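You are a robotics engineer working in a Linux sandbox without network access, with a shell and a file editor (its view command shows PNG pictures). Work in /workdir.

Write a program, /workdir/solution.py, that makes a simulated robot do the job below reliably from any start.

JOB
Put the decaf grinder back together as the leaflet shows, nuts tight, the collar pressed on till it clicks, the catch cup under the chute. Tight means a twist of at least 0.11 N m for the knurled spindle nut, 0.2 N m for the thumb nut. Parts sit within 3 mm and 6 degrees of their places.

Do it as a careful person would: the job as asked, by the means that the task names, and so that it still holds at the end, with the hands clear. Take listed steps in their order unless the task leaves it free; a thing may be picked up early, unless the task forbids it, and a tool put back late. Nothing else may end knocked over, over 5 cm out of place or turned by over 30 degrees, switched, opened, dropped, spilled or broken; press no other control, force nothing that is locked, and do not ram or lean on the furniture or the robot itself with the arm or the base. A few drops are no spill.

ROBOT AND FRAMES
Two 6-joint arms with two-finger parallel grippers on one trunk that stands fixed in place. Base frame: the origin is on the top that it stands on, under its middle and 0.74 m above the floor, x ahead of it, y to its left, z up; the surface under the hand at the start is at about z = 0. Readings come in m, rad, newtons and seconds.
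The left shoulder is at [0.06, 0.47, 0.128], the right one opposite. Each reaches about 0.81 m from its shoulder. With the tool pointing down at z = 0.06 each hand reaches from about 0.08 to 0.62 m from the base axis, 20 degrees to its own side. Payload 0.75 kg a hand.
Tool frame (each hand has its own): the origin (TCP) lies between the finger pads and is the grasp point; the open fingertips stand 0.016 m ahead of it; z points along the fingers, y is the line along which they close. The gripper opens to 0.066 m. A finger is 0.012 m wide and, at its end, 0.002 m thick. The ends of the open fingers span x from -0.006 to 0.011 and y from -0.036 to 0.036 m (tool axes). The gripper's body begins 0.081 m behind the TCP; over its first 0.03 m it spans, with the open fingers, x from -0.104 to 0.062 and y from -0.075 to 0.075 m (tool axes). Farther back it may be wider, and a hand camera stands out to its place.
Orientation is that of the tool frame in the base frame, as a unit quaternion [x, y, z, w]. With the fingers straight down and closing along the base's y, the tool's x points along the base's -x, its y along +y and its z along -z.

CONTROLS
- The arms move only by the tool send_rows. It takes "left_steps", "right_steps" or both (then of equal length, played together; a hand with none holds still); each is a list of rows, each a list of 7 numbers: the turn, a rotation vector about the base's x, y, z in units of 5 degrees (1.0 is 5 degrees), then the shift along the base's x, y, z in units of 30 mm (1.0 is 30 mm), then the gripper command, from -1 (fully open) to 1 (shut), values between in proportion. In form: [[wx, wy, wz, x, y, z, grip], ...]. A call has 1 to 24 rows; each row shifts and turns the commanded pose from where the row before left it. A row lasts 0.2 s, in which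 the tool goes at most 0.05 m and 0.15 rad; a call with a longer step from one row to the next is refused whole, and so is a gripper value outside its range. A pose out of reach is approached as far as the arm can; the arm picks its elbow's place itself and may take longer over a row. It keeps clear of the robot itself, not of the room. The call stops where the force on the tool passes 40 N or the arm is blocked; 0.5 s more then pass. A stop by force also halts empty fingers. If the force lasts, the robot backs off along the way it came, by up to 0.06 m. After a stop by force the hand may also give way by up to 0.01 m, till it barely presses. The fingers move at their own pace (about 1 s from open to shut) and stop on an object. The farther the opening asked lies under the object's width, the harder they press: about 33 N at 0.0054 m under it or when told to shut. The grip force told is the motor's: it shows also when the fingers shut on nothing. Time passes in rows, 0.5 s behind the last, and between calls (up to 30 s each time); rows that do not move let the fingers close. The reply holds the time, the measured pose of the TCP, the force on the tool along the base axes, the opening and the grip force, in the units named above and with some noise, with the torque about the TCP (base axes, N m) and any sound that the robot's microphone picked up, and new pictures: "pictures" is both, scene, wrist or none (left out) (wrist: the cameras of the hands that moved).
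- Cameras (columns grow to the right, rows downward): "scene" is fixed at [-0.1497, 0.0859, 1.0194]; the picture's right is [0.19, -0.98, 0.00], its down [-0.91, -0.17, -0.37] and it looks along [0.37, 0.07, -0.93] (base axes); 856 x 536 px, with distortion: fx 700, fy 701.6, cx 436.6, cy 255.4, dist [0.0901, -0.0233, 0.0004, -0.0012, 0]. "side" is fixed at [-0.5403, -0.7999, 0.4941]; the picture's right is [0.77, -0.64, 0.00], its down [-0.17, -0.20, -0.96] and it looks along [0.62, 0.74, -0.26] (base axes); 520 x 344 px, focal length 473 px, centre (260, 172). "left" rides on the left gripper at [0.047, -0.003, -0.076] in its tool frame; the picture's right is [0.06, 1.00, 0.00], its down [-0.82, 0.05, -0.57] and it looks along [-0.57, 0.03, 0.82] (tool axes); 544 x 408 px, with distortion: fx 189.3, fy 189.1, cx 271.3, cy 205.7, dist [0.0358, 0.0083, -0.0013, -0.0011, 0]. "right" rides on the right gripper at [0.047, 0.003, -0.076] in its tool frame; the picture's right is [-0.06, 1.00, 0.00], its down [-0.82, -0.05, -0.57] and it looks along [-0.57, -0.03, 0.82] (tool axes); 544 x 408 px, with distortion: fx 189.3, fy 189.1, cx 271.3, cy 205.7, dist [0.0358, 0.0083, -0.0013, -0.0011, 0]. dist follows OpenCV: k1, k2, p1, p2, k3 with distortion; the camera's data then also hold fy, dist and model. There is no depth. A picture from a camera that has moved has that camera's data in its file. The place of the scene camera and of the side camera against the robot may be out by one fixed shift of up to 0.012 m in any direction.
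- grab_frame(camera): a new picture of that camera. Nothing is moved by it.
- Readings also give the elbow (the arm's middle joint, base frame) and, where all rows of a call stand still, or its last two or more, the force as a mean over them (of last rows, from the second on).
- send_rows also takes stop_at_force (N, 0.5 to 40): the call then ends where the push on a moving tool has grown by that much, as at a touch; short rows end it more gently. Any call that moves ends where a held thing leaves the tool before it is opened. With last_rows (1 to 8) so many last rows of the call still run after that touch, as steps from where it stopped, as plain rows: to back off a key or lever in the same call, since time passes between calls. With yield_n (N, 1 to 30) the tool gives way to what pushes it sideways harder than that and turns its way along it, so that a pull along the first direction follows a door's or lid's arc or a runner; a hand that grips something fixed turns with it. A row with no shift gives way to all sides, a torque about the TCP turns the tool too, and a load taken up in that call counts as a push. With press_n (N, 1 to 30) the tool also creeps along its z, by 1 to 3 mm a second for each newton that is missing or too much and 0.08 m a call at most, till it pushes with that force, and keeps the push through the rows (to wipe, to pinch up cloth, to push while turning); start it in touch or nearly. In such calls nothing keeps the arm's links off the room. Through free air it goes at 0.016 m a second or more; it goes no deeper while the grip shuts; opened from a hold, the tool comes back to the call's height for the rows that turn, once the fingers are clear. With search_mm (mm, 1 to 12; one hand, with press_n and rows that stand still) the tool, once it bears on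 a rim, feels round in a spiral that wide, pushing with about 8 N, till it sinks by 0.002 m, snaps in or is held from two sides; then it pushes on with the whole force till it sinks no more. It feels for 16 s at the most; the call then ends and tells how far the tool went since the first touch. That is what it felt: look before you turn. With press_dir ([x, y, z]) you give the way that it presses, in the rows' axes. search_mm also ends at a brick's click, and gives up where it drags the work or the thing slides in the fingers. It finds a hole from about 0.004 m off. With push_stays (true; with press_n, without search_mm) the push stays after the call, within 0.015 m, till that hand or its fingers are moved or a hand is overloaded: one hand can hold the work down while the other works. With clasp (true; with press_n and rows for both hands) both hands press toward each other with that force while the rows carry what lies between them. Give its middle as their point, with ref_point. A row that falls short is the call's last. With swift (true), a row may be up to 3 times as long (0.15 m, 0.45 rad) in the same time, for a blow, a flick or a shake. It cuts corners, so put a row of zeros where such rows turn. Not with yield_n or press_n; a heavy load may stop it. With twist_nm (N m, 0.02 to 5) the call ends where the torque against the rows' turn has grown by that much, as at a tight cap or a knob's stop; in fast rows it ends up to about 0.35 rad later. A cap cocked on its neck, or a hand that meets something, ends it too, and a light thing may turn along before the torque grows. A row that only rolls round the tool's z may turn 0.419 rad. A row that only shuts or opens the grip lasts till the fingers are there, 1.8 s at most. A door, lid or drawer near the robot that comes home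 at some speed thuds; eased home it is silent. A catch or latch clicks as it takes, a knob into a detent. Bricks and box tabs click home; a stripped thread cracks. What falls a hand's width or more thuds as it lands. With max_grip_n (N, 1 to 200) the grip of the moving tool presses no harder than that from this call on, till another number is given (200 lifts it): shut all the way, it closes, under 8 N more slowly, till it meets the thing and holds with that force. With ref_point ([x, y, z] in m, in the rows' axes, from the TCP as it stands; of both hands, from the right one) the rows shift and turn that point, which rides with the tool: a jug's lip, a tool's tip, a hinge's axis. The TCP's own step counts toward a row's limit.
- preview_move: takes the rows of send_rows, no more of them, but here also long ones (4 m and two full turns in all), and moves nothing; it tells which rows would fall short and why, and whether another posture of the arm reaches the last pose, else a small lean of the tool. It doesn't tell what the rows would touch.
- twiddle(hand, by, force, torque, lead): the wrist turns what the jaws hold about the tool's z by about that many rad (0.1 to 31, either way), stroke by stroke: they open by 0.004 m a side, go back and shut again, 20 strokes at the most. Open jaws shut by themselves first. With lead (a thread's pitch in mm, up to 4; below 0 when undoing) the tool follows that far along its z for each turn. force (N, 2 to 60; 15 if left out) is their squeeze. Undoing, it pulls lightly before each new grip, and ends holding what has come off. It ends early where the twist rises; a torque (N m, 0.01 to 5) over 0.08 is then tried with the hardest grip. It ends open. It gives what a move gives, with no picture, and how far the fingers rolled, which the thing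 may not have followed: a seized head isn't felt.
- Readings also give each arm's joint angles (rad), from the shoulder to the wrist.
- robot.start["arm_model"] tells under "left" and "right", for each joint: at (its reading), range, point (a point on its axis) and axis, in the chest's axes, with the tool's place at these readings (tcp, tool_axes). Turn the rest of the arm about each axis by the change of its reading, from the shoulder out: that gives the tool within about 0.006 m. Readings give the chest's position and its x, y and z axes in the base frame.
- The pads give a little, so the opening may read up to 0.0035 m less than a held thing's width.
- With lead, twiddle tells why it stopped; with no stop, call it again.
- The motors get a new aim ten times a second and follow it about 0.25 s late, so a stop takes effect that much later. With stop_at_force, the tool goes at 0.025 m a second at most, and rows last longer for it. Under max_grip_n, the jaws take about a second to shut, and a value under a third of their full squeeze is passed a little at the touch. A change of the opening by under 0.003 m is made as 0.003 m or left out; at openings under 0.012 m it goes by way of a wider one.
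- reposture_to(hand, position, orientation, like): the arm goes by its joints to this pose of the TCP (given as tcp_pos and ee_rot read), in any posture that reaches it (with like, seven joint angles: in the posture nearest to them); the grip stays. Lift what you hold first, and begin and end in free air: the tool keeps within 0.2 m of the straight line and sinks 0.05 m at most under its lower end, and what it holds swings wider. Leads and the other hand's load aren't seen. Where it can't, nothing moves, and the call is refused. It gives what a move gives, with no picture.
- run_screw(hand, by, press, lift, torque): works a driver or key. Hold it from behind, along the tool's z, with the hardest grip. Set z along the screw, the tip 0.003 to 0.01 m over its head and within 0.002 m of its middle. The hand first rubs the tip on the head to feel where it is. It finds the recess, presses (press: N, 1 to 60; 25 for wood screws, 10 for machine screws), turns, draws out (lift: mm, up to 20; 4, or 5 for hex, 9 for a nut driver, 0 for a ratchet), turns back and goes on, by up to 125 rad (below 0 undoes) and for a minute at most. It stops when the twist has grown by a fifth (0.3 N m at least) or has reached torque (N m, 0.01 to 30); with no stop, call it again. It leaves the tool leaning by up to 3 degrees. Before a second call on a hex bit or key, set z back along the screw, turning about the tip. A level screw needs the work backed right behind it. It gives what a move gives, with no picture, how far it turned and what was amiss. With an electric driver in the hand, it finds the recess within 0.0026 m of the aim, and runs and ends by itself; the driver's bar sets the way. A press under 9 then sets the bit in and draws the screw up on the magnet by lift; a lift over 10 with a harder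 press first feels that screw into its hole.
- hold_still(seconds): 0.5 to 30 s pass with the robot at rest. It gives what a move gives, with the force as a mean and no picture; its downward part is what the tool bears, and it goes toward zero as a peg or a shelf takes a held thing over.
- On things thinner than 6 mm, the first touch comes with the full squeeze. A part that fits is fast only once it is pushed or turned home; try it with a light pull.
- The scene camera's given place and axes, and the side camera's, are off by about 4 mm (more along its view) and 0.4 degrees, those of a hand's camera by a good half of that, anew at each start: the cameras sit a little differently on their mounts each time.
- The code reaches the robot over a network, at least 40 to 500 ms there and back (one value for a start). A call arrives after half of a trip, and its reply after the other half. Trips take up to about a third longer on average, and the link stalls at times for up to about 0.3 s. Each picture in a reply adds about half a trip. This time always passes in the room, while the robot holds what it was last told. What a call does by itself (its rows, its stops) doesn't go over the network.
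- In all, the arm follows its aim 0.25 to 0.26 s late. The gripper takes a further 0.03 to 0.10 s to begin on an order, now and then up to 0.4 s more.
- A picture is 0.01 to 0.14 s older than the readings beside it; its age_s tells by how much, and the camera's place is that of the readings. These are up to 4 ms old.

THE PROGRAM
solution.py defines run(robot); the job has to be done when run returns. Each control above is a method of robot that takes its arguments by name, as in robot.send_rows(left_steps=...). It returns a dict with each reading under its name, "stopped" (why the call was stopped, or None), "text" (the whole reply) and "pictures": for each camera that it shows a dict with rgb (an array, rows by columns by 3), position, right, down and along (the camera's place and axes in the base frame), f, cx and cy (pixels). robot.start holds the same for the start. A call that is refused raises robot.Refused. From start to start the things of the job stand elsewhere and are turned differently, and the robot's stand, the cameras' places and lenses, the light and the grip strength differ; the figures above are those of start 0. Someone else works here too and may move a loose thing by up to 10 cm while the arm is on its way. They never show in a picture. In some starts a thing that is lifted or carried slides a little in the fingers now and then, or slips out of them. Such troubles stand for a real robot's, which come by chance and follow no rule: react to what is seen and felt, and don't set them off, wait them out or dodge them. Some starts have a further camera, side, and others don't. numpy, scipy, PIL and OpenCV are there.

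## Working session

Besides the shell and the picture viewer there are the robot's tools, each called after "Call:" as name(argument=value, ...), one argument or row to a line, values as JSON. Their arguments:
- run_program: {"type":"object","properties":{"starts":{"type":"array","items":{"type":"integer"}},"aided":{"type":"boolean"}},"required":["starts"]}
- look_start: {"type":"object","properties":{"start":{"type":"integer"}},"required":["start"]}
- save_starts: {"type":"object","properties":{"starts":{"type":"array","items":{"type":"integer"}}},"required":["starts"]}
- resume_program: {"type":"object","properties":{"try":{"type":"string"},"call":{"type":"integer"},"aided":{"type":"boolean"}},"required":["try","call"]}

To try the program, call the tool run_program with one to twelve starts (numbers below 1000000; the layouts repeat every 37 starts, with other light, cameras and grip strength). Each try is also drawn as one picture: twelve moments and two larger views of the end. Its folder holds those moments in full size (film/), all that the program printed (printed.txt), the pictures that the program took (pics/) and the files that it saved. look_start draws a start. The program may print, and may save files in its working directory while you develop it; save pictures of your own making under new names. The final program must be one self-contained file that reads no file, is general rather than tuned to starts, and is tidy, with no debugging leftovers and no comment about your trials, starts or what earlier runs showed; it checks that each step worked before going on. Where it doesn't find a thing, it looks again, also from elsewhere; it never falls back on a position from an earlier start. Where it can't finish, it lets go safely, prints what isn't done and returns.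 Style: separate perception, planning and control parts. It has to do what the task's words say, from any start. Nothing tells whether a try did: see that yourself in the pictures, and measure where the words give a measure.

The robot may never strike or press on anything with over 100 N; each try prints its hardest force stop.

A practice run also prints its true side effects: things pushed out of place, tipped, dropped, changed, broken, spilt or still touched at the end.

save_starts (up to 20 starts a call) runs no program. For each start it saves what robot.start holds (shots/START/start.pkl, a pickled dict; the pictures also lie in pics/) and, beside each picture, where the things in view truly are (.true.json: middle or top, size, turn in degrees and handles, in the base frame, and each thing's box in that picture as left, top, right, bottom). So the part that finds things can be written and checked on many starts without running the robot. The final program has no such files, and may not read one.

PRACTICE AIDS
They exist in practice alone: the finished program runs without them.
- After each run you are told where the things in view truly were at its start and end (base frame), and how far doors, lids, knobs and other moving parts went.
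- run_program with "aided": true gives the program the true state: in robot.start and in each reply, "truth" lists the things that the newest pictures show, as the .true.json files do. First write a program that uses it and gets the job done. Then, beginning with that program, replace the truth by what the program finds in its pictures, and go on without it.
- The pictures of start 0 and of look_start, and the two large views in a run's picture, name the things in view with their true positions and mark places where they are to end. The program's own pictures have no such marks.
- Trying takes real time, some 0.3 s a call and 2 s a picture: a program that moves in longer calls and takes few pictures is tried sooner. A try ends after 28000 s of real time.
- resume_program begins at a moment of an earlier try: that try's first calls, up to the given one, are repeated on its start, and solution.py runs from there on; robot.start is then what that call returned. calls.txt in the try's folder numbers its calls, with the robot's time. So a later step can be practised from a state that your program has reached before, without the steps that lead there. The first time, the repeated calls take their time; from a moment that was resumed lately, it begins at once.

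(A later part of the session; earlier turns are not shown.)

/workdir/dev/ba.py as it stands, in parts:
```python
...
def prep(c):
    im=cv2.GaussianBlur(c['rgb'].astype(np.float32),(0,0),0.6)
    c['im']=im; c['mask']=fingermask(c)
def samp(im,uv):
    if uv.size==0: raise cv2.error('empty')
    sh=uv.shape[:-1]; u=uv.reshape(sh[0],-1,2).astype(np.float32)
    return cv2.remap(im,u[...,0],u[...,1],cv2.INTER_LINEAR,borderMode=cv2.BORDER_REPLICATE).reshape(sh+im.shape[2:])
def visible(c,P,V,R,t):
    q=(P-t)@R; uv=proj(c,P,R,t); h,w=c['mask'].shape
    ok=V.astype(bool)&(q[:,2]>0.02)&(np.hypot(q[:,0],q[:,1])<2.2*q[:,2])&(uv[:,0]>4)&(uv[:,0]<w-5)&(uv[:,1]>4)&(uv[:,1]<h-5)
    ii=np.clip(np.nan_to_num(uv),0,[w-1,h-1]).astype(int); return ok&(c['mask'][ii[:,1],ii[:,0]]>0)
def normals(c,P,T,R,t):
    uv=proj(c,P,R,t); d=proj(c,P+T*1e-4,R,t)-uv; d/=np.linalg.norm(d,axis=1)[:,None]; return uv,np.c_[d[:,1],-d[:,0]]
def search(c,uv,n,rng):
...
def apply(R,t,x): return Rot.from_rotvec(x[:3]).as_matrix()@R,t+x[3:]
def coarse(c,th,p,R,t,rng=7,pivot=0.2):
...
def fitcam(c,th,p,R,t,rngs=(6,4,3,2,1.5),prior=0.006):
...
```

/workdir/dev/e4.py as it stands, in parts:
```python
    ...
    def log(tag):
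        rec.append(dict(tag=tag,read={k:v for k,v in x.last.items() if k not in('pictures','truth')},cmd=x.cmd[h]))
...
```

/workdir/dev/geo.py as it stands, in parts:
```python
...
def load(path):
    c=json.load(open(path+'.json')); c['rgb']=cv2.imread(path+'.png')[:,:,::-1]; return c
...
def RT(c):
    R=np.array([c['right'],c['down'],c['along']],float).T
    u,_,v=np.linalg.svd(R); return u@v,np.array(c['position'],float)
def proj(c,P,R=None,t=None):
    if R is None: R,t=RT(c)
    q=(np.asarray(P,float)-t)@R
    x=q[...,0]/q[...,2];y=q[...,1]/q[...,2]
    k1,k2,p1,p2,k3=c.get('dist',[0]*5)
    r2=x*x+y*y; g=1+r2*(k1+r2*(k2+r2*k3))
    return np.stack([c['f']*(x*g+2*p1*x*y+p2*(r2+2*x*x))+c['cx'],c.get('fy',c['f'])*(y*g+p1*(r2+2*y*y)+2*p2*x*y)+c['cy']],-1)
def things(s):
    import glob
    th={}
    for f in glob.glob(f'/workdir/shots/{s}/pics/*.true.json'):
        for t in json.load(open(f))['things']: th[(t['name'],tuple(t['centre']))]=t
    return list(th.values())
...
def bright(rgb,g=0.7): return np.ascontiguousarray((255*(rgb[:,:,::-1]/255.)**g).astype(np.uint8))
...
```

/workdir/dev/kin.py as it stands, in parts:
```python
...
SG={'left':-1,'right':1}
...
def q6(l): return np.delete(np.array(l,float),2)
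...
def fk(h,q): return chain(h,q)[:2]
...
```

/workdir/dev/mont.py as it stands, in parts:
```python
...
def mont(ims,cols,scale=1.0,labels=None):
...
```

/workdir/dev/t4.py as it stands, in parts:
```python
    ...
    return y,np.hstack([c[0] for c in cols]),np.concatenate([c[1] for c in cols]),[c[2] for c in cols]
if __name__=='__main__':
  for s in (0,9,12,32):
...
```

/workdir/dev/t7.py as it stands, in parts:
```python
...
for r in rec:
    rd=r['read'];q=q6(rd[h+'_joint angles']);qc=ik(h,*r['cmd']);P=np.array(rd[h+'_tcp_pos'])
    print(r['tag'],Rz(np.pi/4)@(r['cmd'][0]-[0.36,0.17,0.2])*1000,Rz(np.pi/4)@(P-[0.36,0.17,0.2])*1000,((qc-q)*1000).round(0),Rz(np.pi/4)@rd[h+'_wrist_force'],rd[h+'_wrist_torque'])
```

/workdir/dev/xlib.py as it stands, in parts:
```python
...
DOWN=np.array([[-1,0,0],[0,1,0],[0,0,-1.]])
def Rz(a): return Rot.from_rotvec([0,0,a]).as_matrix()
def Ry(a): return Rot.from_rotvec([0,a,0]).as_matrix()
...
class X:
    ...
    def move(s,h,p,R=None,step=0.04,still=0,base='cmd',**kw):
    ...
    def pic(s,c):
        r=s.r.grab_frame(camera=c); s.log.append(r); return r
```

```bash
cd /workdir; cat > dev/e5.py <<'E'
def run(robot):
    x=X(robot); rec=[]
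    def shot(c,tag):
        r=x.pic(c); rec.append(dict(tag=tag,hand=c,pic=dict(r['pictures'][c]),read={k:v for k,v in x.last.items() if k not in('pictures','truth')}))
    x.move('left',[0.3,0.25,0.25],DOWN)
    x.move('right',[0.25,-0.25,0.25],DOWN)
    x.move('right',[0.42,-0.25,0.10],DOWN)
    for g in (-1,-0.6,-0.2,0.2,0.6,1):
        x.last=robot.send_rows(right_steps=[[0]*6+[g]],left_steps=[[0]*6+[g]],pictures='none'); x.grip={'left':g,'right':g}
        print(g,x.last['t'],x.last['left_opening'],x.last['right_opening'],x.last['left_grip_force'])
        shot('right','g');shot('left','g')
    x.grip={'left':-0.2,'right':-1}
    x.move('right',[0.25,-0.25,0.25],DOWN)
    x.move('right',[0.25,-0.2,0.25],Rz(np.pi/2)@Ry(-0.96)@DOWN)
    x.move('right',[0.25,0.0,0.3],Rz(np.pi/2)@Ry(-0.96)@DOWN)
    for yaw in (0,-90,-180,90):
        x.move('left',[0.25,0.16,0.22],Rz(np.radians(yaw/2))@DOWN if yaw==-180 else Rz(0)@DOWN)
        x.move('left',[0.25,0.16,0.22],Rz(np.radians(yaw))@DOWN,still=2); shot('right','body'); shot('side','body')
        x.move('left',[0.25,0.16,0.22],Rz(np.radians(yaw/2))@DOWN)
    pickle.dump(rec,open('rec.pkl','wb'))
E
cat dev/xlib.py dev/kin.py dev/e5.py > solution.py
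```

```text
(no output)
```

Call:
run_program(
  starts=[0],
  aided=true,
)

```text
start 0: the program ran to its end; ended at 51 s after 44 calls; force stops 0; side effects: none; picture: runs/007_start0/film.png
truly, at the start (base frame, m): grinder motor middle [0.324, 0.17, 0.078], turned -90.0 degrees; brass bearing middle [0.136, 0.265, 0.004], turned 5.0 degrees; sweeper middle [0.182, 0.249, 0.005], turned 85.0 degrees; cone burr middle [0.268, 0.407, 0.01], turned 144.0 degrees; red bush middle [0.441, 0.303, 0.005], turned -165.0 degrees; burr housing middle [0.357, 0.524, 0.017], turned -1.0 degrees; ring burr middle [0.306, -0.034, 0.014], turned -81.0 degrees; bean hopper middle [0.339, -0.202, 0.038], turned -71.0 degrees; knobbed lid middle [0.155, 0.011, 0.014], turned 133.0 degrees; catch cup middle [0.16, 0.108, 0.029], turned 67.0 degrees; knurled spindle nut middle [0.148, 0.356, 0.006], turned -105.0 degrees; thumb nut middle [0.385, 0.299, 0.007], turned 158.0 degrees; thumb nut middle [0.16, -0.089, 0.007], turned 51.0 degrees; grind collar middle [0.437, -0.084, 0.015], turned -80.0 degrees; grinder leaflet middle [0.575, 0.284, 0.133], turned -90.0 degrees
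truly, at the end (base frame, m): grinder motor middle [0.324, 0.17, 0.078], turned -90.0 degrees; brass bearing middle [0.136, 0.265, 0.004], turned 5.0 degrees; sweeper middle [0.182, 0.249, 0.005], turned 85.0 degrees; cone burr middle [0.268, 0.407, 0.01], turned 144.0 degrees; burr housing middle [0.357, 0.524, 0.017], turned -1.0 degrees; ring burr middle [0.306, -0.034, 0.014], turned -81.0 degrees; bean hopper middle [0.339, -0.202, 0.038], turned -71.0 degrees; knobbed lid middle [0.155, 0.011, 0.014], turned 133.0 degrees; catch cup middle [0.16, 0.108, 0.029], turned 67.0 degrees; knurled spindle nut middle [0.148, 0.356, 0.006], turned -105.0 degrees; thumb nut middle [0.385, 0.299, 0.007], turned 158.0 degrees; thumb nut middle [0.16, -0.089, 0.007], turned 51.0 degrees; grind collar middle [0.437, -0.084, 0.015], turned -80.0 degrees; grinder leaflet middle [0.575, 0.284, 0.133], turned -90.0 degrees
-1 6.1 0.066 0.066 0.1
-0.6 7.5 0.053 0.053 0.1
-0.2 8.9 0.0399 0.0399 0.1
0.2 10.2 0.026 0.026 0.0
0.6 11.6 0.0129 0.0129 0.0
1 13.0 0.0 0.0 26.1
```

```bash
cd /workdir/dev; python3 - <<'E'
from geo import *; from mont import mont
D=pickle.load(open('../runs/007_start0/rec.pkl','rb'))
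cv2.imwrite('v/a.png',mont([bright(r['pic']['rgb'],.55) for r in D if r['hand']=='right' and r['tag']=='g'],3,1.1))
cv2.imwrite('v/b.png',mont([bright(r['pic']['rgb'],.55)[::-1,::-1] for r in D if r['hand']=='right' and r['tag']=='body'],2,1.5))
E
```

```text
(no output)
```

View /workdir/dev/v/a.png

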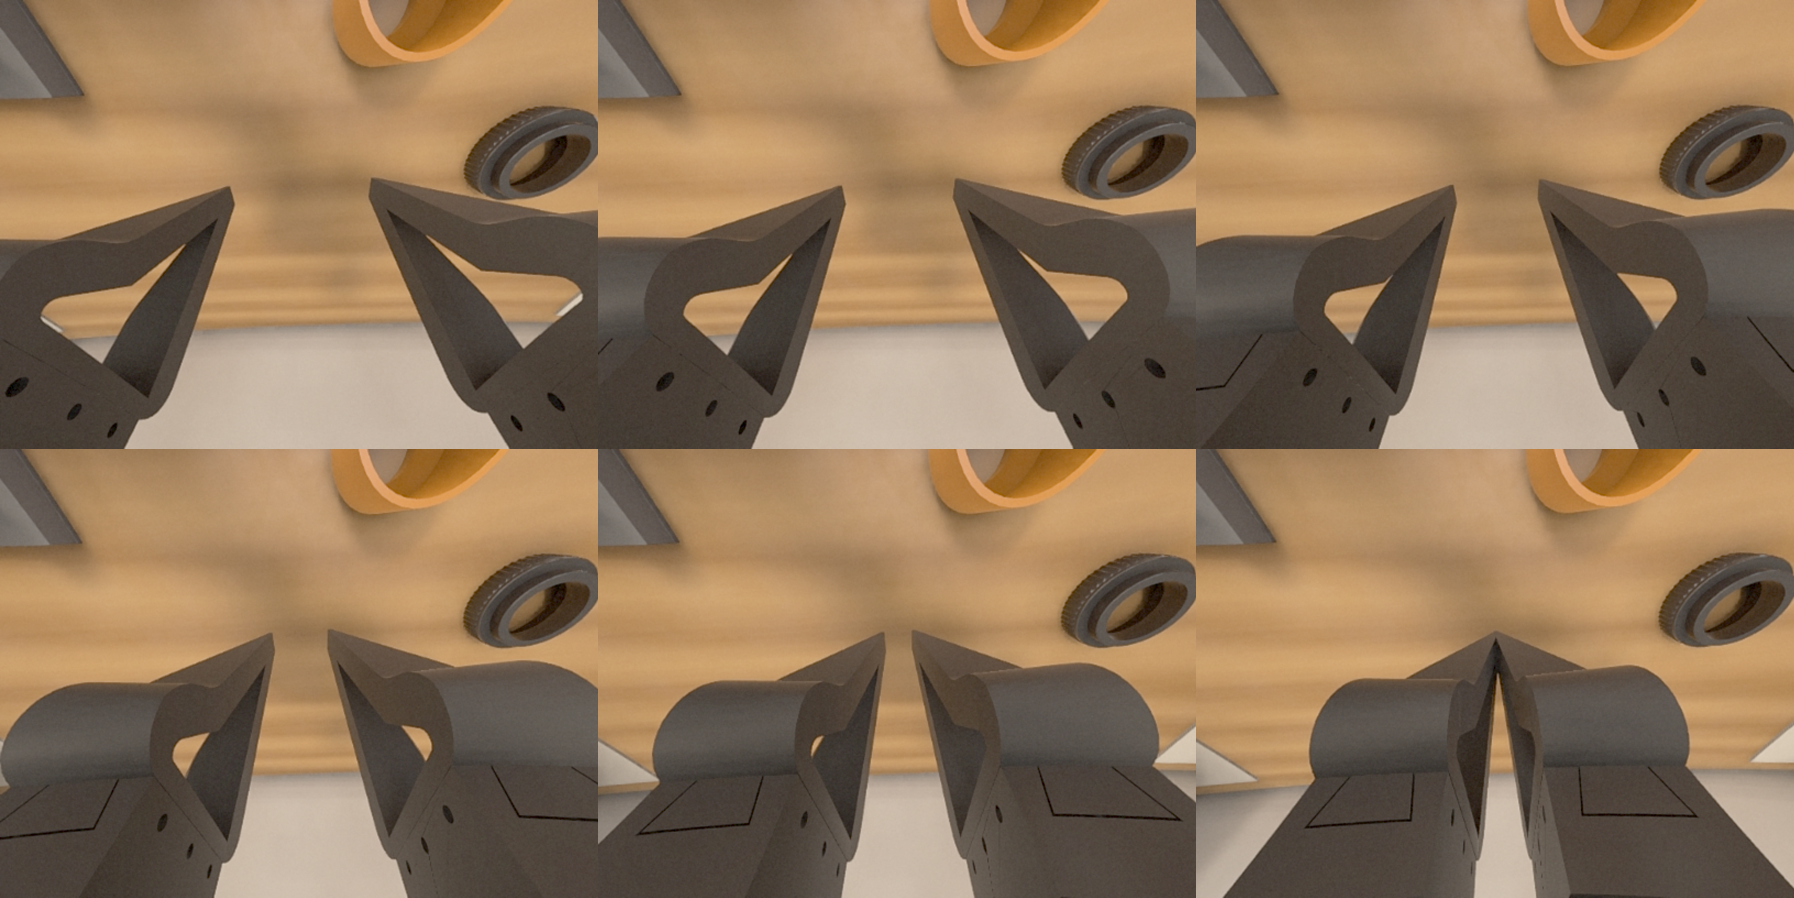

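View /workdir/dev/v/b.png

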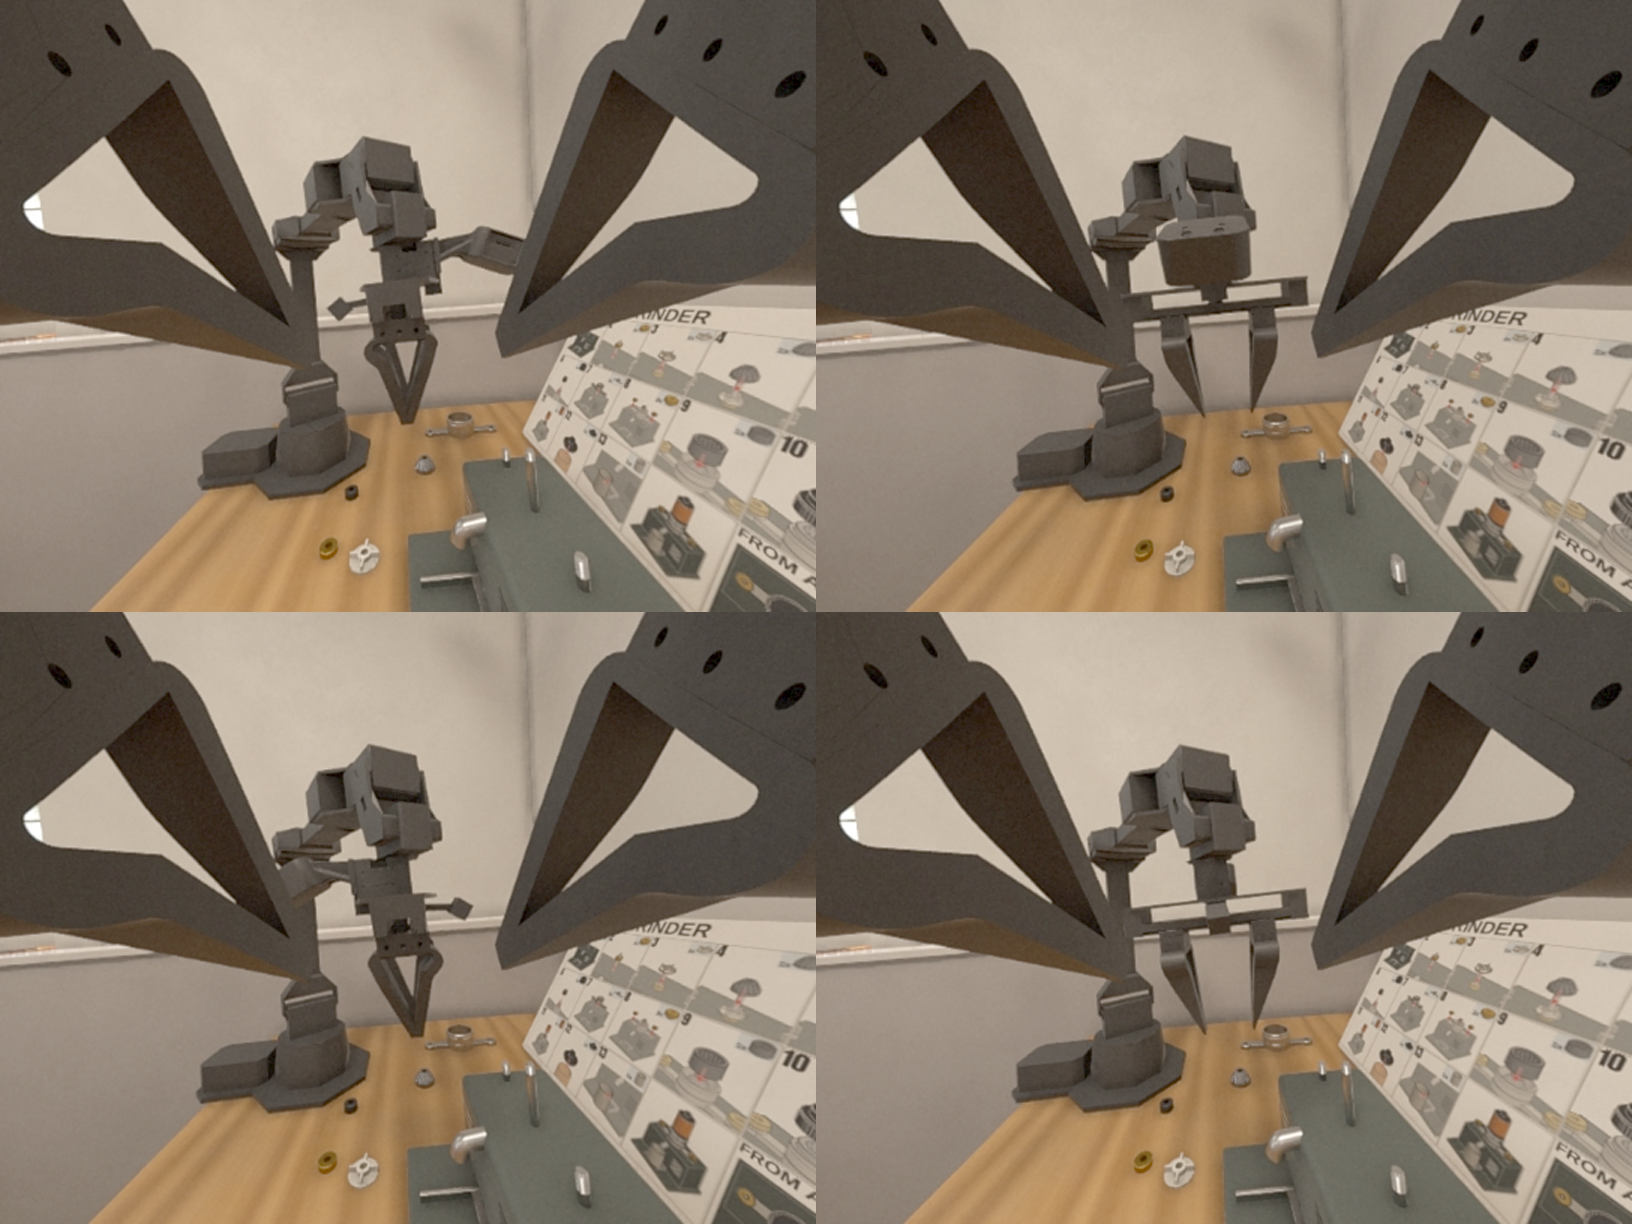

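```bash
cd /workdir/dev; cat > t8.py <<'E'
from ba import *; from mont import mont
from scipy.optimize import least_squares
np.set_printoptions(precision=2,suppress=True,linewidth=220)
def intool(rd,c,h):
    P=np.array(rd[h+'_tcp_pos']);Q=Rot.from_quat(rd[h+'_ee_rot']).as_matrix();R,t=RT(c)
    return Q.T@R,Q.T@(t-P)
D=pickle.load(open('../runs/007_start0/rec.pkl','rb'))
views=[];cams={}
for r in D:
    if r['tag']=='g' and r['read'][r['hand']+'_opening']>0.005:
        h=r['hand'];views.append((('0',h),r['pic'],r['read'][h+'_opening']));cams.setdefault(('0',h),intool(r['read'],r['pic'],h))
for s in range(1,40):
    st=pickle.load(open(f'../shots/{s}/start.pkl','rb'))
    for h in('left','right'):
        views.append(((str(s),h),st['pictures'][h],st[h+'_opening']));cams[str(s),h]=intool(st,st['pictures'][h],h)
A=np.array([np.r_[t*1000,np.degrees(Rot.from_matrix(R).as_euler('ZYX'))] for k,(R,t) in cams.items() if k[1]=='left']);print(A.mean(0),A.std(0))
print([ (round(v[1]['f']),v[1]['rgb'].shape[:2]) for v in views[10::8]])
for v in views: prep(v[1])
F=np.array([[6,0.3,16],[-5,0,16],[26,19,-38],[-24,3.5,-45.]])
def pts(F,op):
    P=[];T=[]
    for sg in(-1,1):
        G=(F+[0,op*500,0])*[1,sg,1]/1000
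        for a,b,s in((0,2,np.linspace(.04,.7,14)),(1,0,np.linspace(.2,.8,6)),(1,3,np.linspace(.04,.8,14))):
            P.append(G[a]+s[:,None]*(G[b]-G[a]));T.append(np.tile((G[b]-G[a])/np.linalg.norm(G[b]-G[a]),(len(s),1)))
    return np.concatenate(P),np.concatenate(T)
if __name__=='__main__':
    # initial values from hand-picked points in two pictures
    R,t=cams['0','right'];v=[x for x in views if x[0]==('0','right')]
    cl={0:([230,186],[234,204],[45,240],[165,400],[372,178],[369,197],[560,216],[463,398]),3:([273,184],[274,202],[150,233],[237,398],[328,180],[328,198],[455,217],[388,400])}
    def f(x):
        G=x.reshape(4,3);return np.concatenate([(proj(v[k][1],np.r_[(G+[0,v[k][2]*500,0])*[1,-1,1],G+[0,v[k][2]*500,0]]/1000,R,t)-np.array(cl[k])/1.1).ravel() for k in cl])
    F=least_squares(f,F.ravel()).x.reshape(4,3);print(F)
    X={k:np.zeros(6) for k in cams};keys=list(cams);sg=np.array([.003]*3+[.0022]*3)
    for rng in(8,8,6,4,3,2,2,1.5,1.5):
        n=12+6*len(keys);H=np.zeros((n,n));g=np.zeros(n);er=[]
        for k,c,op in views:
            R,t=apply(*cams[k],X[k]);P,T=pts(F,op);uv,nn=normals(c,P,T,R,t);m,w=search(c,uv,nn,rng)
            f=lambda F=F,x=X[k]:((proj(c,pts(F,op)[0],*apply(*cams[k],x))-m)*nn).sum(1)
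            e=f();J=np.zeros((len(e),n));a=12+6*keys.index(k)
            J[:,:12]=np.stack([(f(F+d.reshape(4,3)*.01)-e)/.01 for d in np.eye(12)],1)*(rng<5);J[:,a:a+6]=np.stack([(f(x=X[k]+d*1e-5)-e)/1e-5 for d in np.eye(6)],1)
            ww=w/(1+(e/(rng/4))**2)*4;H+=J.T@(J*ww[:,None]);g+=J.T@(ww*e);er.append(np.median(abs(e)))
        pr=np.r_[[1,1,1,1,1,1,1,1,30,1,1,30],np.tile(1/sg**2,len(keys))];x=np.r_[np.zeros(12),np.concatenate([X[k] for k in keys])]
        d=-np.linalg.solve(H+np.diag(pr),g+pr*x);F=F+d[:12].reshape(4,3)
        for i,k in enumerate(keys):X[k]=X[k]+d[12+6*i:18+6*i]
        print(rng,np.mean(er),np.max(er))
    print(F);A=np.array(list(X.values()))*1000;print(A.mean(0),A.std(0),abs(A).max(0))
    for s in('0','9','12','32'):print(s,X[s,'left']*1000,X[s,'right']*1000)
    ims=[]
    for k,c,op in views[0:9:4]+views[20:90:25]:
        im=cv2.resize(bright(c['rgb'],.55),None,fx=2,fy=2)
        for u in proj(c,pts(F,op)[0],*apply(*cams[k],X[k])): cv2.circle(im,tuple(np.round(((u+.5)*2-.5)*8).astype(int)),8,(0,255,0),-1,cv2.LINE_AA,3)
        ims.append(im[260:600,250:850])
    cv2.imwrite('v/a.png',mont(ims,3))
E
python3 t8.py
```

```text
[ 47.14  -2.82 -75.28  86.57  -0.01 -35.09] [0.4  0.54 0.19 0.06 0.07 0.07]
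[(189, (408, 544)), (189, (408, 544)), (189, (408, 544)), (189, (408, 544)), (189, (408, 544)), (189, (408, 544)), (189, (408, 544)), (189, (408, 544)), (189, (408, 544)), (189, (408, 544))]
[[  7.36   0.36  16.93]
 [ -2.75   0.9   17.73]
 [ 20.86  19.85 -38.98]
 [-30.16   9.52 -53.66]]
8 2.8133885120881703 5.375681334407984
8 0.9331845458498058 3.6202068831771674
6 0.5992077790751039 2.2891269950196236
4 0.4886550701614238 1.6250994540750996
3 0.2053012501525122 1.3619731515645972
2 0.1421539910489531 0.8390671461820445
2 0.12069664791818924 0.7453631572425461
1.5 0.11342747667169283 0.6080142185091958
1.5 0.11254744008924397 0.6159559041261694
[[  8.42   0.45  17.3 ]
 [ -1.38  -0.02  16.06]
 [ 19.32  26.3  -38.91]
 [-26.78   7.06 -53.72]]
[-0.92  0.   -0.   -0.    0.35 -0.  ] [2.09 1.36 2.5  1.73 1.45 2.49] [ 5.51  3.86 12.28  4.03  2.94  6.15]
0 [-5.18 -1.33  0.31 -1.27  1.42 -2.23] [ 0.78  0.84  2.61  0.37 -0.42 -0.01]
9 [-0.72  2.3  -2.23 -0.99 -1.58  1.25] [-1.13  0.35 -0.11 -1.3   2.03  2.23]
12 [ 1.01  0.61  0.47  0.74 -1.09  4.86] [ 2.18  0.41 -1.53 -0.69  2.42 -0.57]
32 [-2.68  0.64 -2.22 -2.02 -1.13 -0.71] [-1.09  0.96  2.98  0.13 -0.44 -0.68]
```

```bash
cd /workdir/dev; python3 - <<'E'
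from ba import *; from kin import *
np.set_printoptions(precision=3,suppress=True,linewidth=220)
for h in('left','right'):
  for s in (0,9,12,32):
    D=[r for r in pickle.load(open(f'/workdir/runs/005_start{s}/rec.pkl','rb'))['rec'] if r['hand']==h]
    A=[];B=[];C=[]
    for r in D:
        rd=r['read'];p,R=fk(h,q6(rd[h+'_joint angles']));P=np.array(rd[h+'_tcp_pos']);Q=Rot.from_quat(rd[h+'_ee_rot']).as_matrix();Rc,t=RT(r['pic'])
        A.append(np.r_[R.T@(t-p)*1000,np.degrees(Rot.from_matrix(R.T@Rc).as_euler('ZYX'))]);B.append(np.r_[Q.T@(t-P)*1000,np.degrees(Rot.from_matrix(Q.T@Rc).as_euler('ZYX'))]);C.append((P-p)*1000)
    print(h,s,np.mean(A,0),np.std(A,0),'|',np.mean(B,0),np.std(B,0),'|',np.std(C,0))
D=pickle.load(open('../runs/007_start0/rec.pkl','rb'))
for r in D:
    if r['tag']=='g' and r['hand']=='left': print(r['pic']['position']*1000,r['pic']['along'],r['read']['left_tcp_pos'],r['read']['left_joint angles'])
E
```

```text
left 0 [ 47.369  -2.81  -75.319  86.582  -0.011 -35.156] [0.37  0.442 0.29  0.045 0.05  0.049] | [ 47.36   -2.801 -75.317  86.622   0.002 -35.114] [0.326 0.434 0.151 0.052 0.054 0.054] | [0.234 0.161 0.338]
left 9 [ 47.373  -3.032 -75.16   86.532  -0.01  -35.162] [0.494 0.515 0.334 0.05  0.052 0.047] | [ 47.355  -2.953 -75.25   86.572   0.001 -35.103] [0.396 0.545 0.283 0.059 0.061 0.049] | [0.221 0.239 0.242]
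left 12 [ 46.681  -3.115 -75.136  86.5     0.002 -35.137] [0.606 0.451 0.329 0.053 0.041 0.047] | [ 46.698  -3.089 -75.252  86.56    0.01  -35.088] [0.591 0.49  0.192 0.049 0.053 0.065] | [0.224 0.255 0.25 ]
left 32 [ 47.417  -2.906 -75.314  86.56    0.    -35.192] [0.279 0.379 0.297 0.045 0.056 0.063] | [ 47.477  -2.83  -75.249  86.614  -0.01  -35.165] [0.218 0.372 0.142 0.05  0.057 0.048] | [0.21  0.241 0.284]
right 0 [ 47.399   2.534 -76.21   93.517  -0.012 -35.147] [0.306 0.285 0.243 0.063 0.032 0.047] | [ 47.383   2.562 -76.136  93.458  -0.02  -35.121] [0.254 0.199 0.107 0.058 0.037 0.041] | [0.231 0.211 0.264]
right 9 [ 47.077   2.456 -76.216  93.474  -0.023 -35.148] [0.353 0.415 0.317 0.055 0.033 0.074] | [ 47.117   2.419 -76.281  93.458  -0.03  -35.107] [0.347 0.311 0.254 0.057 0.033 0.049] | [0.252 0.219 0.233]
right 12 [ 46.498   2.68  -76.088  93.47    0.012 -35.126] [0.117 0.366 0.404 0.034 0.039 0.072] | [ 46.411   2.732 -76.213  93.386   0.001 -35.101] [0.182 0.288 0.132 0.045 0.031 0.038] | [0.285 0.176 0.415]
right 32 [ 47.225   2.516 -76.032  93.524  -0.045 -35.145] [0.259 0.372 0.355 0.048 0.042 0.058] | [ 47.195   2.436 -76.126  93.468  -0.034 -35.076] [0.265 0.247 0.206 0.049 0.034 0.043] | [0.337 0.283 0.324]
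[249.3 249.4 327.4] [ 0.58   0.032 -0.814] [0.2973, 0.2516, 0.2524] [0.745, -0.126, 0.0, 1.634, -0.002, 1.627, 0.747]
[249.3 249.2 327.2] [ 0.577  0.032 -0.816] [0.2973, 0.2514, 0.2519] [0.744, -0.124, 0.0, 1.634, 0.002, 1.627, 0.747]
[249.5 249.1 326.7] [ 0.579  0.034 -0.815] [0.2974, 0.2516, 0.2518] [0.745, -0.124, 0.0, 1.634, -0.002, 1.627, 0.747]
[249.6 248.9 326.4] [ 0.577  0.033 -0.816] [0.2972, 0.2513, 0.2517] [0.744, -0.124, 0.0, 1.634, 0.002, 1.627, 0.747]
[249.7 248.9 326.1] [ 0.577  0.033 -0.816] [0.2976, 0.2512, 0.2511] [0.744, -0.124, 0.0, 1.635, 0.002, 1.625, 0.747]
[249.7 248.9 325.9] [ 0.577  0.033 -0.816] [0.2975, 0.2512, 0.2509] [0.744, -0.122, 0.0, 1.635, 0.002, 1.623, 0.747]
```

```bash
cd /workdir/dev; python3 - <<'E'
from ba import *; from kin import *
np.set_printoptions(precision=2,suppress=True,linewidth=220)
for h in('left','right'):
  for s in (0,9,12,32):
    D=[r for r in pickle.load(open(f'/workdir/runs/005_start{s}/rec.pkl','rb'))['rec'] if r['hand']==h]
    for mode in('mw','mwa'):
      A=[];y=[]
      for r in D:
        rd=r['read'];P=np.array(rd[h+'_tcp_pos']);Q=Rot.from_quat(rd[h+'_ee_rot']).as_matrix();Rc,t=RT(r['pic']);q=q6(rd[h+'_joint angles'])
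        P=(P+fk(h,q)[0])/2
        A.append(np.c_[Q,np.eye(3)] if mode=='mw' else np.c_[Q,Rz(SG[h]*q[0])]);y.append((t-P)*1000)
      A=np.vstack(A);y=np.concatenate(y);m0=np.array([47,-3*(-SG[h]),-76,0,0,0]);x=m0+np.linalg.solve(A.T@A+np.eye(6)*.02,A.T@(y-A@m0))
      print(h,s,mode,x,(y-A@x).reshape(-1,3).std(0),rd['chest position'])
E
```

```text
left 0 mw [ 47.02  -2.82 -75.78  -0.41   0.35  -0.46] [0.22 0.24 0.19] [-0.0001, 0.0001, 0.1279]
left 0 mwa [ 46.97  -2.83 -76.    -0.55  -0.02  -0.67] [0.22 0.26 0.18] [-0.0001, 0.0001, 0.1279]
left 9 mw [ 46.97  -2.77 -75.94  -0.7    0.23  -0.73] [0.19 0.23 0.27] [-0.0001, -0.0001, 0.1281]
left 9 mwa [ 46.98  -2.73 -76.16  -0.53  -0.44  -0.94] [0.22 0.32 0.27] [-0.0001, -0.0001, 0.1281]
left 12 mw [ 46.99  -2.76 -75.62   0.07  -0.82  -0.4 ] [0.22 0.26 0.24] [0.0001, 0.0, 0.128]
left 12 mwa [ 46.98  -2.78 -75.26   0.51  -0.6   -0.04] [0.3  0.25 0.24] [0.0001, 0.0, 0.128]
left 32 mw [ 47.    -2.84 -75.57  -0.46   0.34  -0.26] [0.15 0.19 0.18] [-0.0001, -0.0001, 0.1281]
left 32 mwa [ 47.04  -2.86 -75.69  -0.53  -0.02  -0.38] [0.16 0.24 0.18] [-0.0001, -0.0001, 0.1281]
right 0 mw [ 46.86   2.85 -76.3    0.02  -0.62  -0.14] [0.16 0.3  0.13] [-0.0001, 0.0001, 0.1279]
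right 0 mwa [ 47.22   2.72 -76.35  -0.16  -0.2   -0.18] [0.2  0.3  0.14] [-0.0001, 0.0001, 0.1279]
right 9 mw [ 46.56   2.83 -76.38   0.14  -0.69  -0.13] [0.32 0.29 0.27] [-0.0001, -0.0001, 0.1281]
right 9 mwa [ 46.76   2.71 -76.52  -0.3   -0.33  -0.25] [0.39 0.3  0.27] [-0.0001, -0.0001, 0.1281]
right 12 mw [ 47.2    2.56 -75.87   0.19   0.79   0.33] [0.21 0.09 0.21] [0.0001, 0.0, 0.128]
right 12 mwa [ 47.06   2.53 -75.63   0.65   0.16   0.57] [0.21 0.1  0.21] [0.0001, 0.0, 0.128]
right 32 mw [ 46.99   2.9  -74.96   0.3   -0.44   1.16] [0.24 0.15 0.27] [-0.0001, -0.0001, 0.1281]
right 32 mwa [ 46.91   3.   -74.69  -0.26  -0.59   1.42] [0.25 0.17 0.27] [-0.0001, -0.0001, 0.1281]
```

```bash
cd /workdir/dev; cat > t9.py <<'E'
from ba import *; from mont import mont
np.set_printoptions(precision=2,suppress=True,linewidth=220)
names=['brass bearing','thumb nut','sweeper','cone burr','red bush','knurled spindle nut','burr housing','ring burr','grind collar','bean hopper','knobbed lid','catch cup']
ims=[]
for n in names:
    k=0
    for s in range(1,40,2):
        c=load(f'../shots/{s}/pics/000_scene'); L=[t for t in json.load(open(f'../shots/{s}/pics/000_scene.true.json'))['things'] if t['name']==n]
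        if not L: continue
        t=L[0]; u,v=np.meshgrid(np.linspace(.05,-.05,100),np.linspace(.05,-.05,100))
        m=proj(c,np.stack([t['centre'][0]+v,t['centre'][1]+u,0*u+t['size'][2]],-1)).astype(np.float32)
        ims.append(cv2.remap(bright(c['rgb'],0.8),m[...,0],m[...,1],cv2.INTER_CUBIC)); k+=1
        if k==18: break
    ims+=[np.zeros((100,100,3),np.uint8)]*(18-k)
cv2.imwrite('v/a.png',mont(ims,18))
E
python3 t9.py
```

```text
(no output)
```

View /workdir/dev/v/a.png

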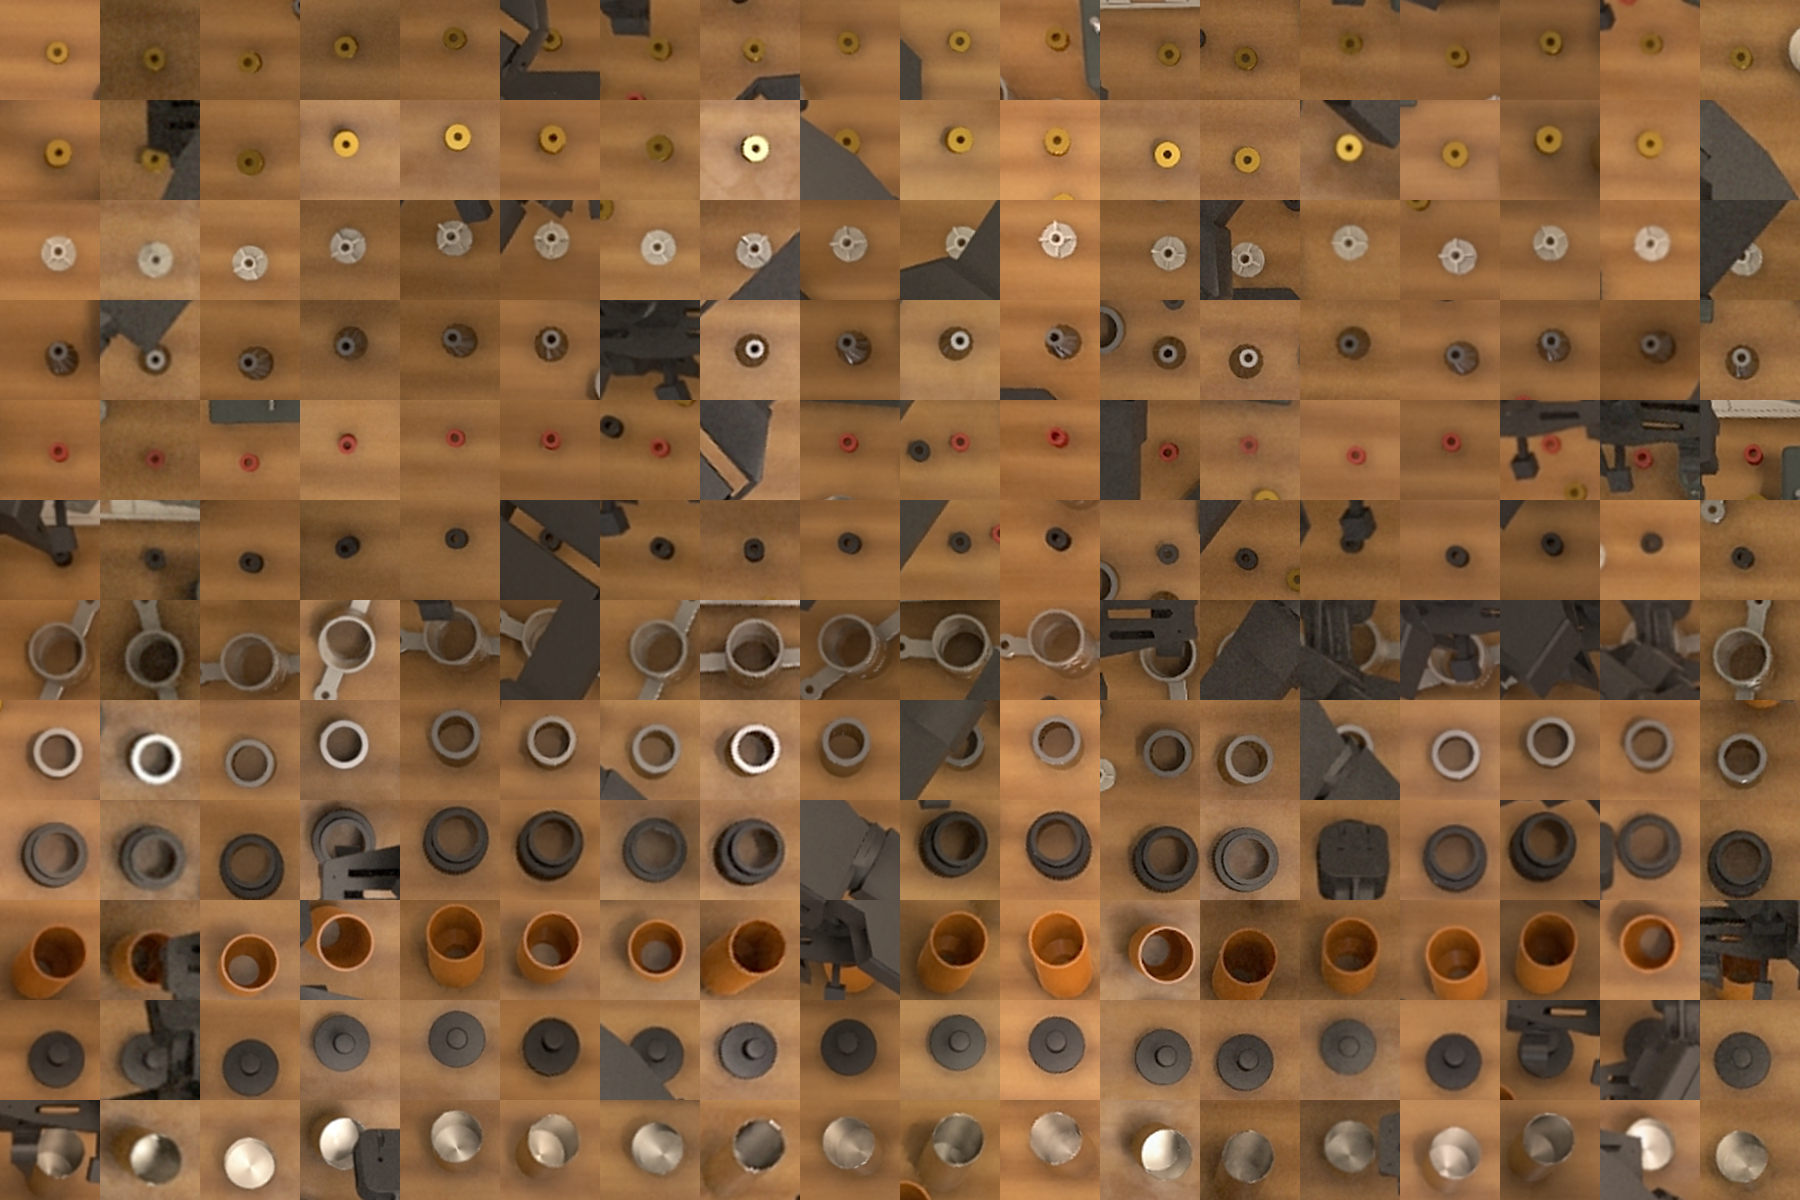

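```bash
cd /workdir/dev; cat > t10.py <<'E'
from ba import *
np.set_printoptions(precision=2,suppress=True,linewidth=220)
V,TH,p=pickle.load(open('V2.pkl','rb'))
p['cup_R']=24.7
S=[]
for s in range(40):
    c=load(f'../shots/{s}/pics/000_scene'); prep(c); th=[t for t in things(s) if t['name'] not in('tap handle','grinder leaflet')]
    R,t=RT(c); R,t=coarse(c,th,p,R,t,1.5); R,t,q=fitcam(c,th,p,R,t,(3,2,1.5),0.01); S.append(dict(pic=c,R=R,t=t,q=q,th=th,hand='scene',start=s))
print([round(r['q']['inl'],2) for r in S])
for r in V: r['th']=TH[r['start']]; prep(r['pic'])
def feat(rgb):
    l=np.log(cv2.GaussianBlur(rgb.astype(np.float32),(0,0),0.6)+8); return np.stack([l[...,1],l[...,0]-l[...,1],l[...,1]-l[...,2]],-1)
Z={'brass bearing':(7.3,8),'thumb nut':(8.5,14),'sweeper':(12,3),'cone burr':(6.5,20),'red bush':(6.4,9),'knurled spindle nut':(7.2,12),'burr housing':(27,34),'ring burr':(21,28),'grind collar':(24,28),'bean hopper':(22,75),'knobbed lid':(20,10),'catch cup':(15,58),'grinder motor':(30,100)}
out={}
for r in S+[r for r in V if r['q']['inl']>0.6][::2]:
    c=r['pic'];f=feat(c['rgb']);R,t=r['R'],r['t']
    g=np.stack(np.meshgrid(np.linspace(.05,.55,60),np.linspace(-.3,.55,90),[0]),-1).reshape(-1,3); ok=visible(c,g,np.ones(len(g),bool),R,t)
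    w=samp(f,proj(c,g[ok],R,t)); w=w[(w[:,1]+w[:,2])>0.65]; w0=np.median(w,0)
    k='S' if r['hand']=='scene' else 'W'
    out.setdefault(('wood abs',k),[]).append(w0); out.setdefault(('wood',k),[]).extend(w[::40]-w0)
    for x in r['th']:
        rr,z=Z[x['name']];a=np.arange(12)*np.pi/6;P=np.c_[x['centre'][0]+rr*np.cos(a)/1000,x['centre'][1]+rr*np.sin(a)/1000,np.full(12,z/1000)]
        if x['name']=='grinder motor': P+=Rz(np.radians(x['yaw']))@[0,.036,0]
        v=t-P[0]
        if not visible(c,P,np.ones(12,bool),R,t).all() or v[2]/np.linalg.norm(v)<.65: continue
        u=proj(c,P,R,t)
        if x['name']!='grinder motor':
            uv,n=normals(c,P*0+x['centre']*np.array([1,1,0])+np.c_[np.cos(a),np.sin(a),0*a]*(x['size'][1]/2+.015),np.c_[-np.sin(a),np.cos(a),0*a],R,t)
            if np.median(samp(f,uv)[:,1:].sum(1))<.7*w0[1:].sum(): continue
        out.setdefault((x['name'],k),[]).append(np.median(samp(f,u),0)-w0)
for k in sorted(out):
    a=np.array(out[k]);print(k,len(a),*[np.percentile(a[:,i],[3,16,50,84,97]) for i in range(3)])
for r in S: del r['pic']['im'],r['pic']['mask']
pickle.dump(S,open('S.pkl','wb'))
E
python3 t10.py
```

```text
[0.69, 0.83, 0.69, 0.54, 0.79, 0.89, 0.74, 0.35, 0.73, 0.79, 0.73, 0.82, 0.85, 0.69, 0.76, 0.77, 0.82, 0.76, 0.34, 0.82, 0.75, 0.86, 0.89, 0.73, 0.56, 0.71, 0.89, 0.64, 0.76, 0.77, 0.77, 0.75, 0.36, 0.57, 0.84, 0.73, 0.6, 0.39, 0.34, 0.79]
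('bean hopper', 'S') 39 [-1.18 -1.06 -0.86 -0.7  -0.61] [-0.12  0.27  0.33  0.37  0.44] [-0.29  0.48  0.65  0.79  0.87]
('bean hopper', 'W') 7 [-0.9  -0.87 -0.84 -0.72 -0.58] [0.26 0.27 0.29 0.36 0.38] [0.61 0.67 0.7  0.78 0.79]
('brass bearing', 'S') 38 [-0.42 -0.28 -0.23 -0.    0.19] [-0.09 -0.06 -0.04 -0.02 -0.  ] [0.18 0.37 0.44 0.49 0.57]
('brass bearing', 'W') 23 [-0.29 -0.17 -0.02  0.37  0.98] [-0.4  -0.08 -0.06 -0.04 -0.02] [-0.07  0.31  0.52  0.6   0.65]
('burr housing', 'S') 28 [-0.75 -0.37 -0.08  0.05  0.16] [-0.25 -0.24 -0.23 -0.2  -0.14] [-0.4  -0.38 -0.36 -0.31 -0.22]
('burr housing', 'W') 9 [0.01 0.06 0.17 0.26 0.43] [-0.28 -0.27 -0.26 -0.24 -0.24] [-0.42 -0.42 -0.39 -0.35 -0.32]
('catch cup', 'S') 37 [-0.43 -0.18  0.23  0.45  0.78] [-0.29 -0.27 -0.25 -0.23 -0.21] [-0.41 -0.38 -0.36 -0.31 -0.29]
('catch cup', 'W') 16 [-0.98 -0.72 -0.28  0.11  0.34] [-0.27 -0.26 -0.24 -0.23 -0.21] [-0.4  -0.39 -0.36 -0.3  -0.28]
('cone burr', 'S') 36 [-0.55 -0.38 -0.23  0.16  0.49] [-0.29 -0.27 -0.26 -0.22 -0.12] [-0.46 -0.43 -0.41 -0.36 -0.26]
('cone burr', 'W') 20 [-0.35 -0.27 -0.14 -0.01  0.49] [-0.35 -0.29 -0.29 -0.22 -0.18] [-0.49 -0.48 -0.45 -0.39 -0.34]
('grind collar', 'S') 34 [-0.86 -0.75 -0.62 -0.2  -0.11] [-0.28 -0.28 -0.26 -0.24 -0.22] [-0.46 -0.45 -0.41 -0.39 -0.37]
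('grind collar', 'W') 17 [-0.94 -0.87 -0.73 -0.65 -0.54] [-0.3  -0.29 -0.27 -0.22 -0.17] [-0.49 -0.47 -0.44 -0.39 -0.31]
('grinder motor', 'S') 40 [-0.62 -0.49 -0.38 -0.34 -0.26] [-0.39 -0.38 -0.36 -0.32 -0.28] [-0.43 -0.42 -0.4  -0.37 -0.36]
('grinder motor', 'W') 31 [-0.69 -0.46 -0.31 -0.24 -0.09] [-0.4  -0.39 -0.37 -0.34 -0.32] [-0.45 -0.45 -0.43 -0.41 -0.39]
('knobbed lid', 'S') 34 [-0.84 -0.78 -0.59 -0.43 -0.27] [-0.3  -0.29 -0.29 -0.27 -0.26] [-0.48 -0.46 -0.44 -0.42 -0.39]
('knobbed lid', 'W') 31 [-0.94 -0.77 -0.57 -0.39 -0.36] [-0.31 -0.31 -0.29 -0.28 -0.26] [-0.51 -0.5  -0.47 -0.45 -0.42]
('knurled spindle nut', 'S') 38 [-1.13 -1.05 -0.91 -0.77 -0.66] [-0.24 -0.22 -0.16 -0.14 -0.04] [-0.41 -0.36 -0.3  -0.24 -0.18]
('knurled spindle nut', 'W') 18 [-0.9  -0.88 -0.78 -0.61 -0.49] [-0.31 -0.29 -0.27 -0.24 -0.16] [-0.51 -0.48 -0.44 -0.42 -0.3 ]
('red bush', 'S') 37 [-0.79 -0.68 -0.59 -0.47 -0.38] [0.26 0.41 0.49 0.52 0.55] [-0.29 -0.28 -0.22 -0.13 -0.08]
('red bush', 'W') 36 [-0.81 -0.69 -0.53 -0.25 -0.14] [0.13 0.28 0.43 0.51 0.59] [-0.42 -0.37 -0.31 -0.22 -0.16]
('ring burr', 'S') 38 [-0.39 -0.24  0.08  0.39  0.68] [-0.3  -0.28 -0.27 -0.25 -0.09] [-0.46 -0.44 -0.42 -0.37 -0.21]
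('ring burr', 'W') 25 [-0.19 -0.06  0.09  0.25  0.48] [-0.31 -0.3  -0.29 -0.24 -0.23] [-0.49 -0.48 -0.47 -0.42 -0.39]
('sweeper', 'S') 35 [0.18 0.24 0.36 0.45 0.5 ] [-0.28 -0.27 -0.26 -0.25 -0.24] [-0.41 -0.39 -0.36 -0.33 -0.31]
('sweeper', 'W') 26 [0.24 0.27 0.39 0.54 0.59] [-0.3  -0.29 -0.28 -0.27 -0.26] [-0.43 -0.42 -0.39 -0.37 -0.35]
('thumb nut', 'S') 74 [-0.35 -0.07  0.17  0.6   0.86] [-0.29 -0.09 -0.06 -0.04 -0.02] [0.09 0.37 0.49 0.56 0.6 ]
('thumb nut', 'W') 56 [-0.29 -0.15  0.02  0.2   0.62] [-0.12 -0.06 -0.05 -0.03 -0.03] [0.35 0.41 0.53 0.6  0.68]
('wood', 'S') 3663 [-0.57 -0.24  0.01  0.17  0.26] [-0.07 -0.04 -0.    0.03  0.06] [-0.16 -0.09 -0.    0.06  0.13]
('wood', 'W') 4046 [-0.69 -0.24  0.    0.15  0.27] [-0.07 -0.03 -0.    0.03  0.06] [-0.17 -0.08 -0.    0.05  0.15]
('wood abs', 'S') 40 [4.42 4.48 4.55 4.67 4.77] [0.36 0.38 0.4  0.42 0.45] [0.48 0.51 0.56 0.59 0.61]
('wood abs', 'W') 122 [4.4  4.47 4.6  4.72 4.85] [0.37 0.39 0.41 0.44 0.47] [0.51 0.53 0.57 0.61 0.62]
```

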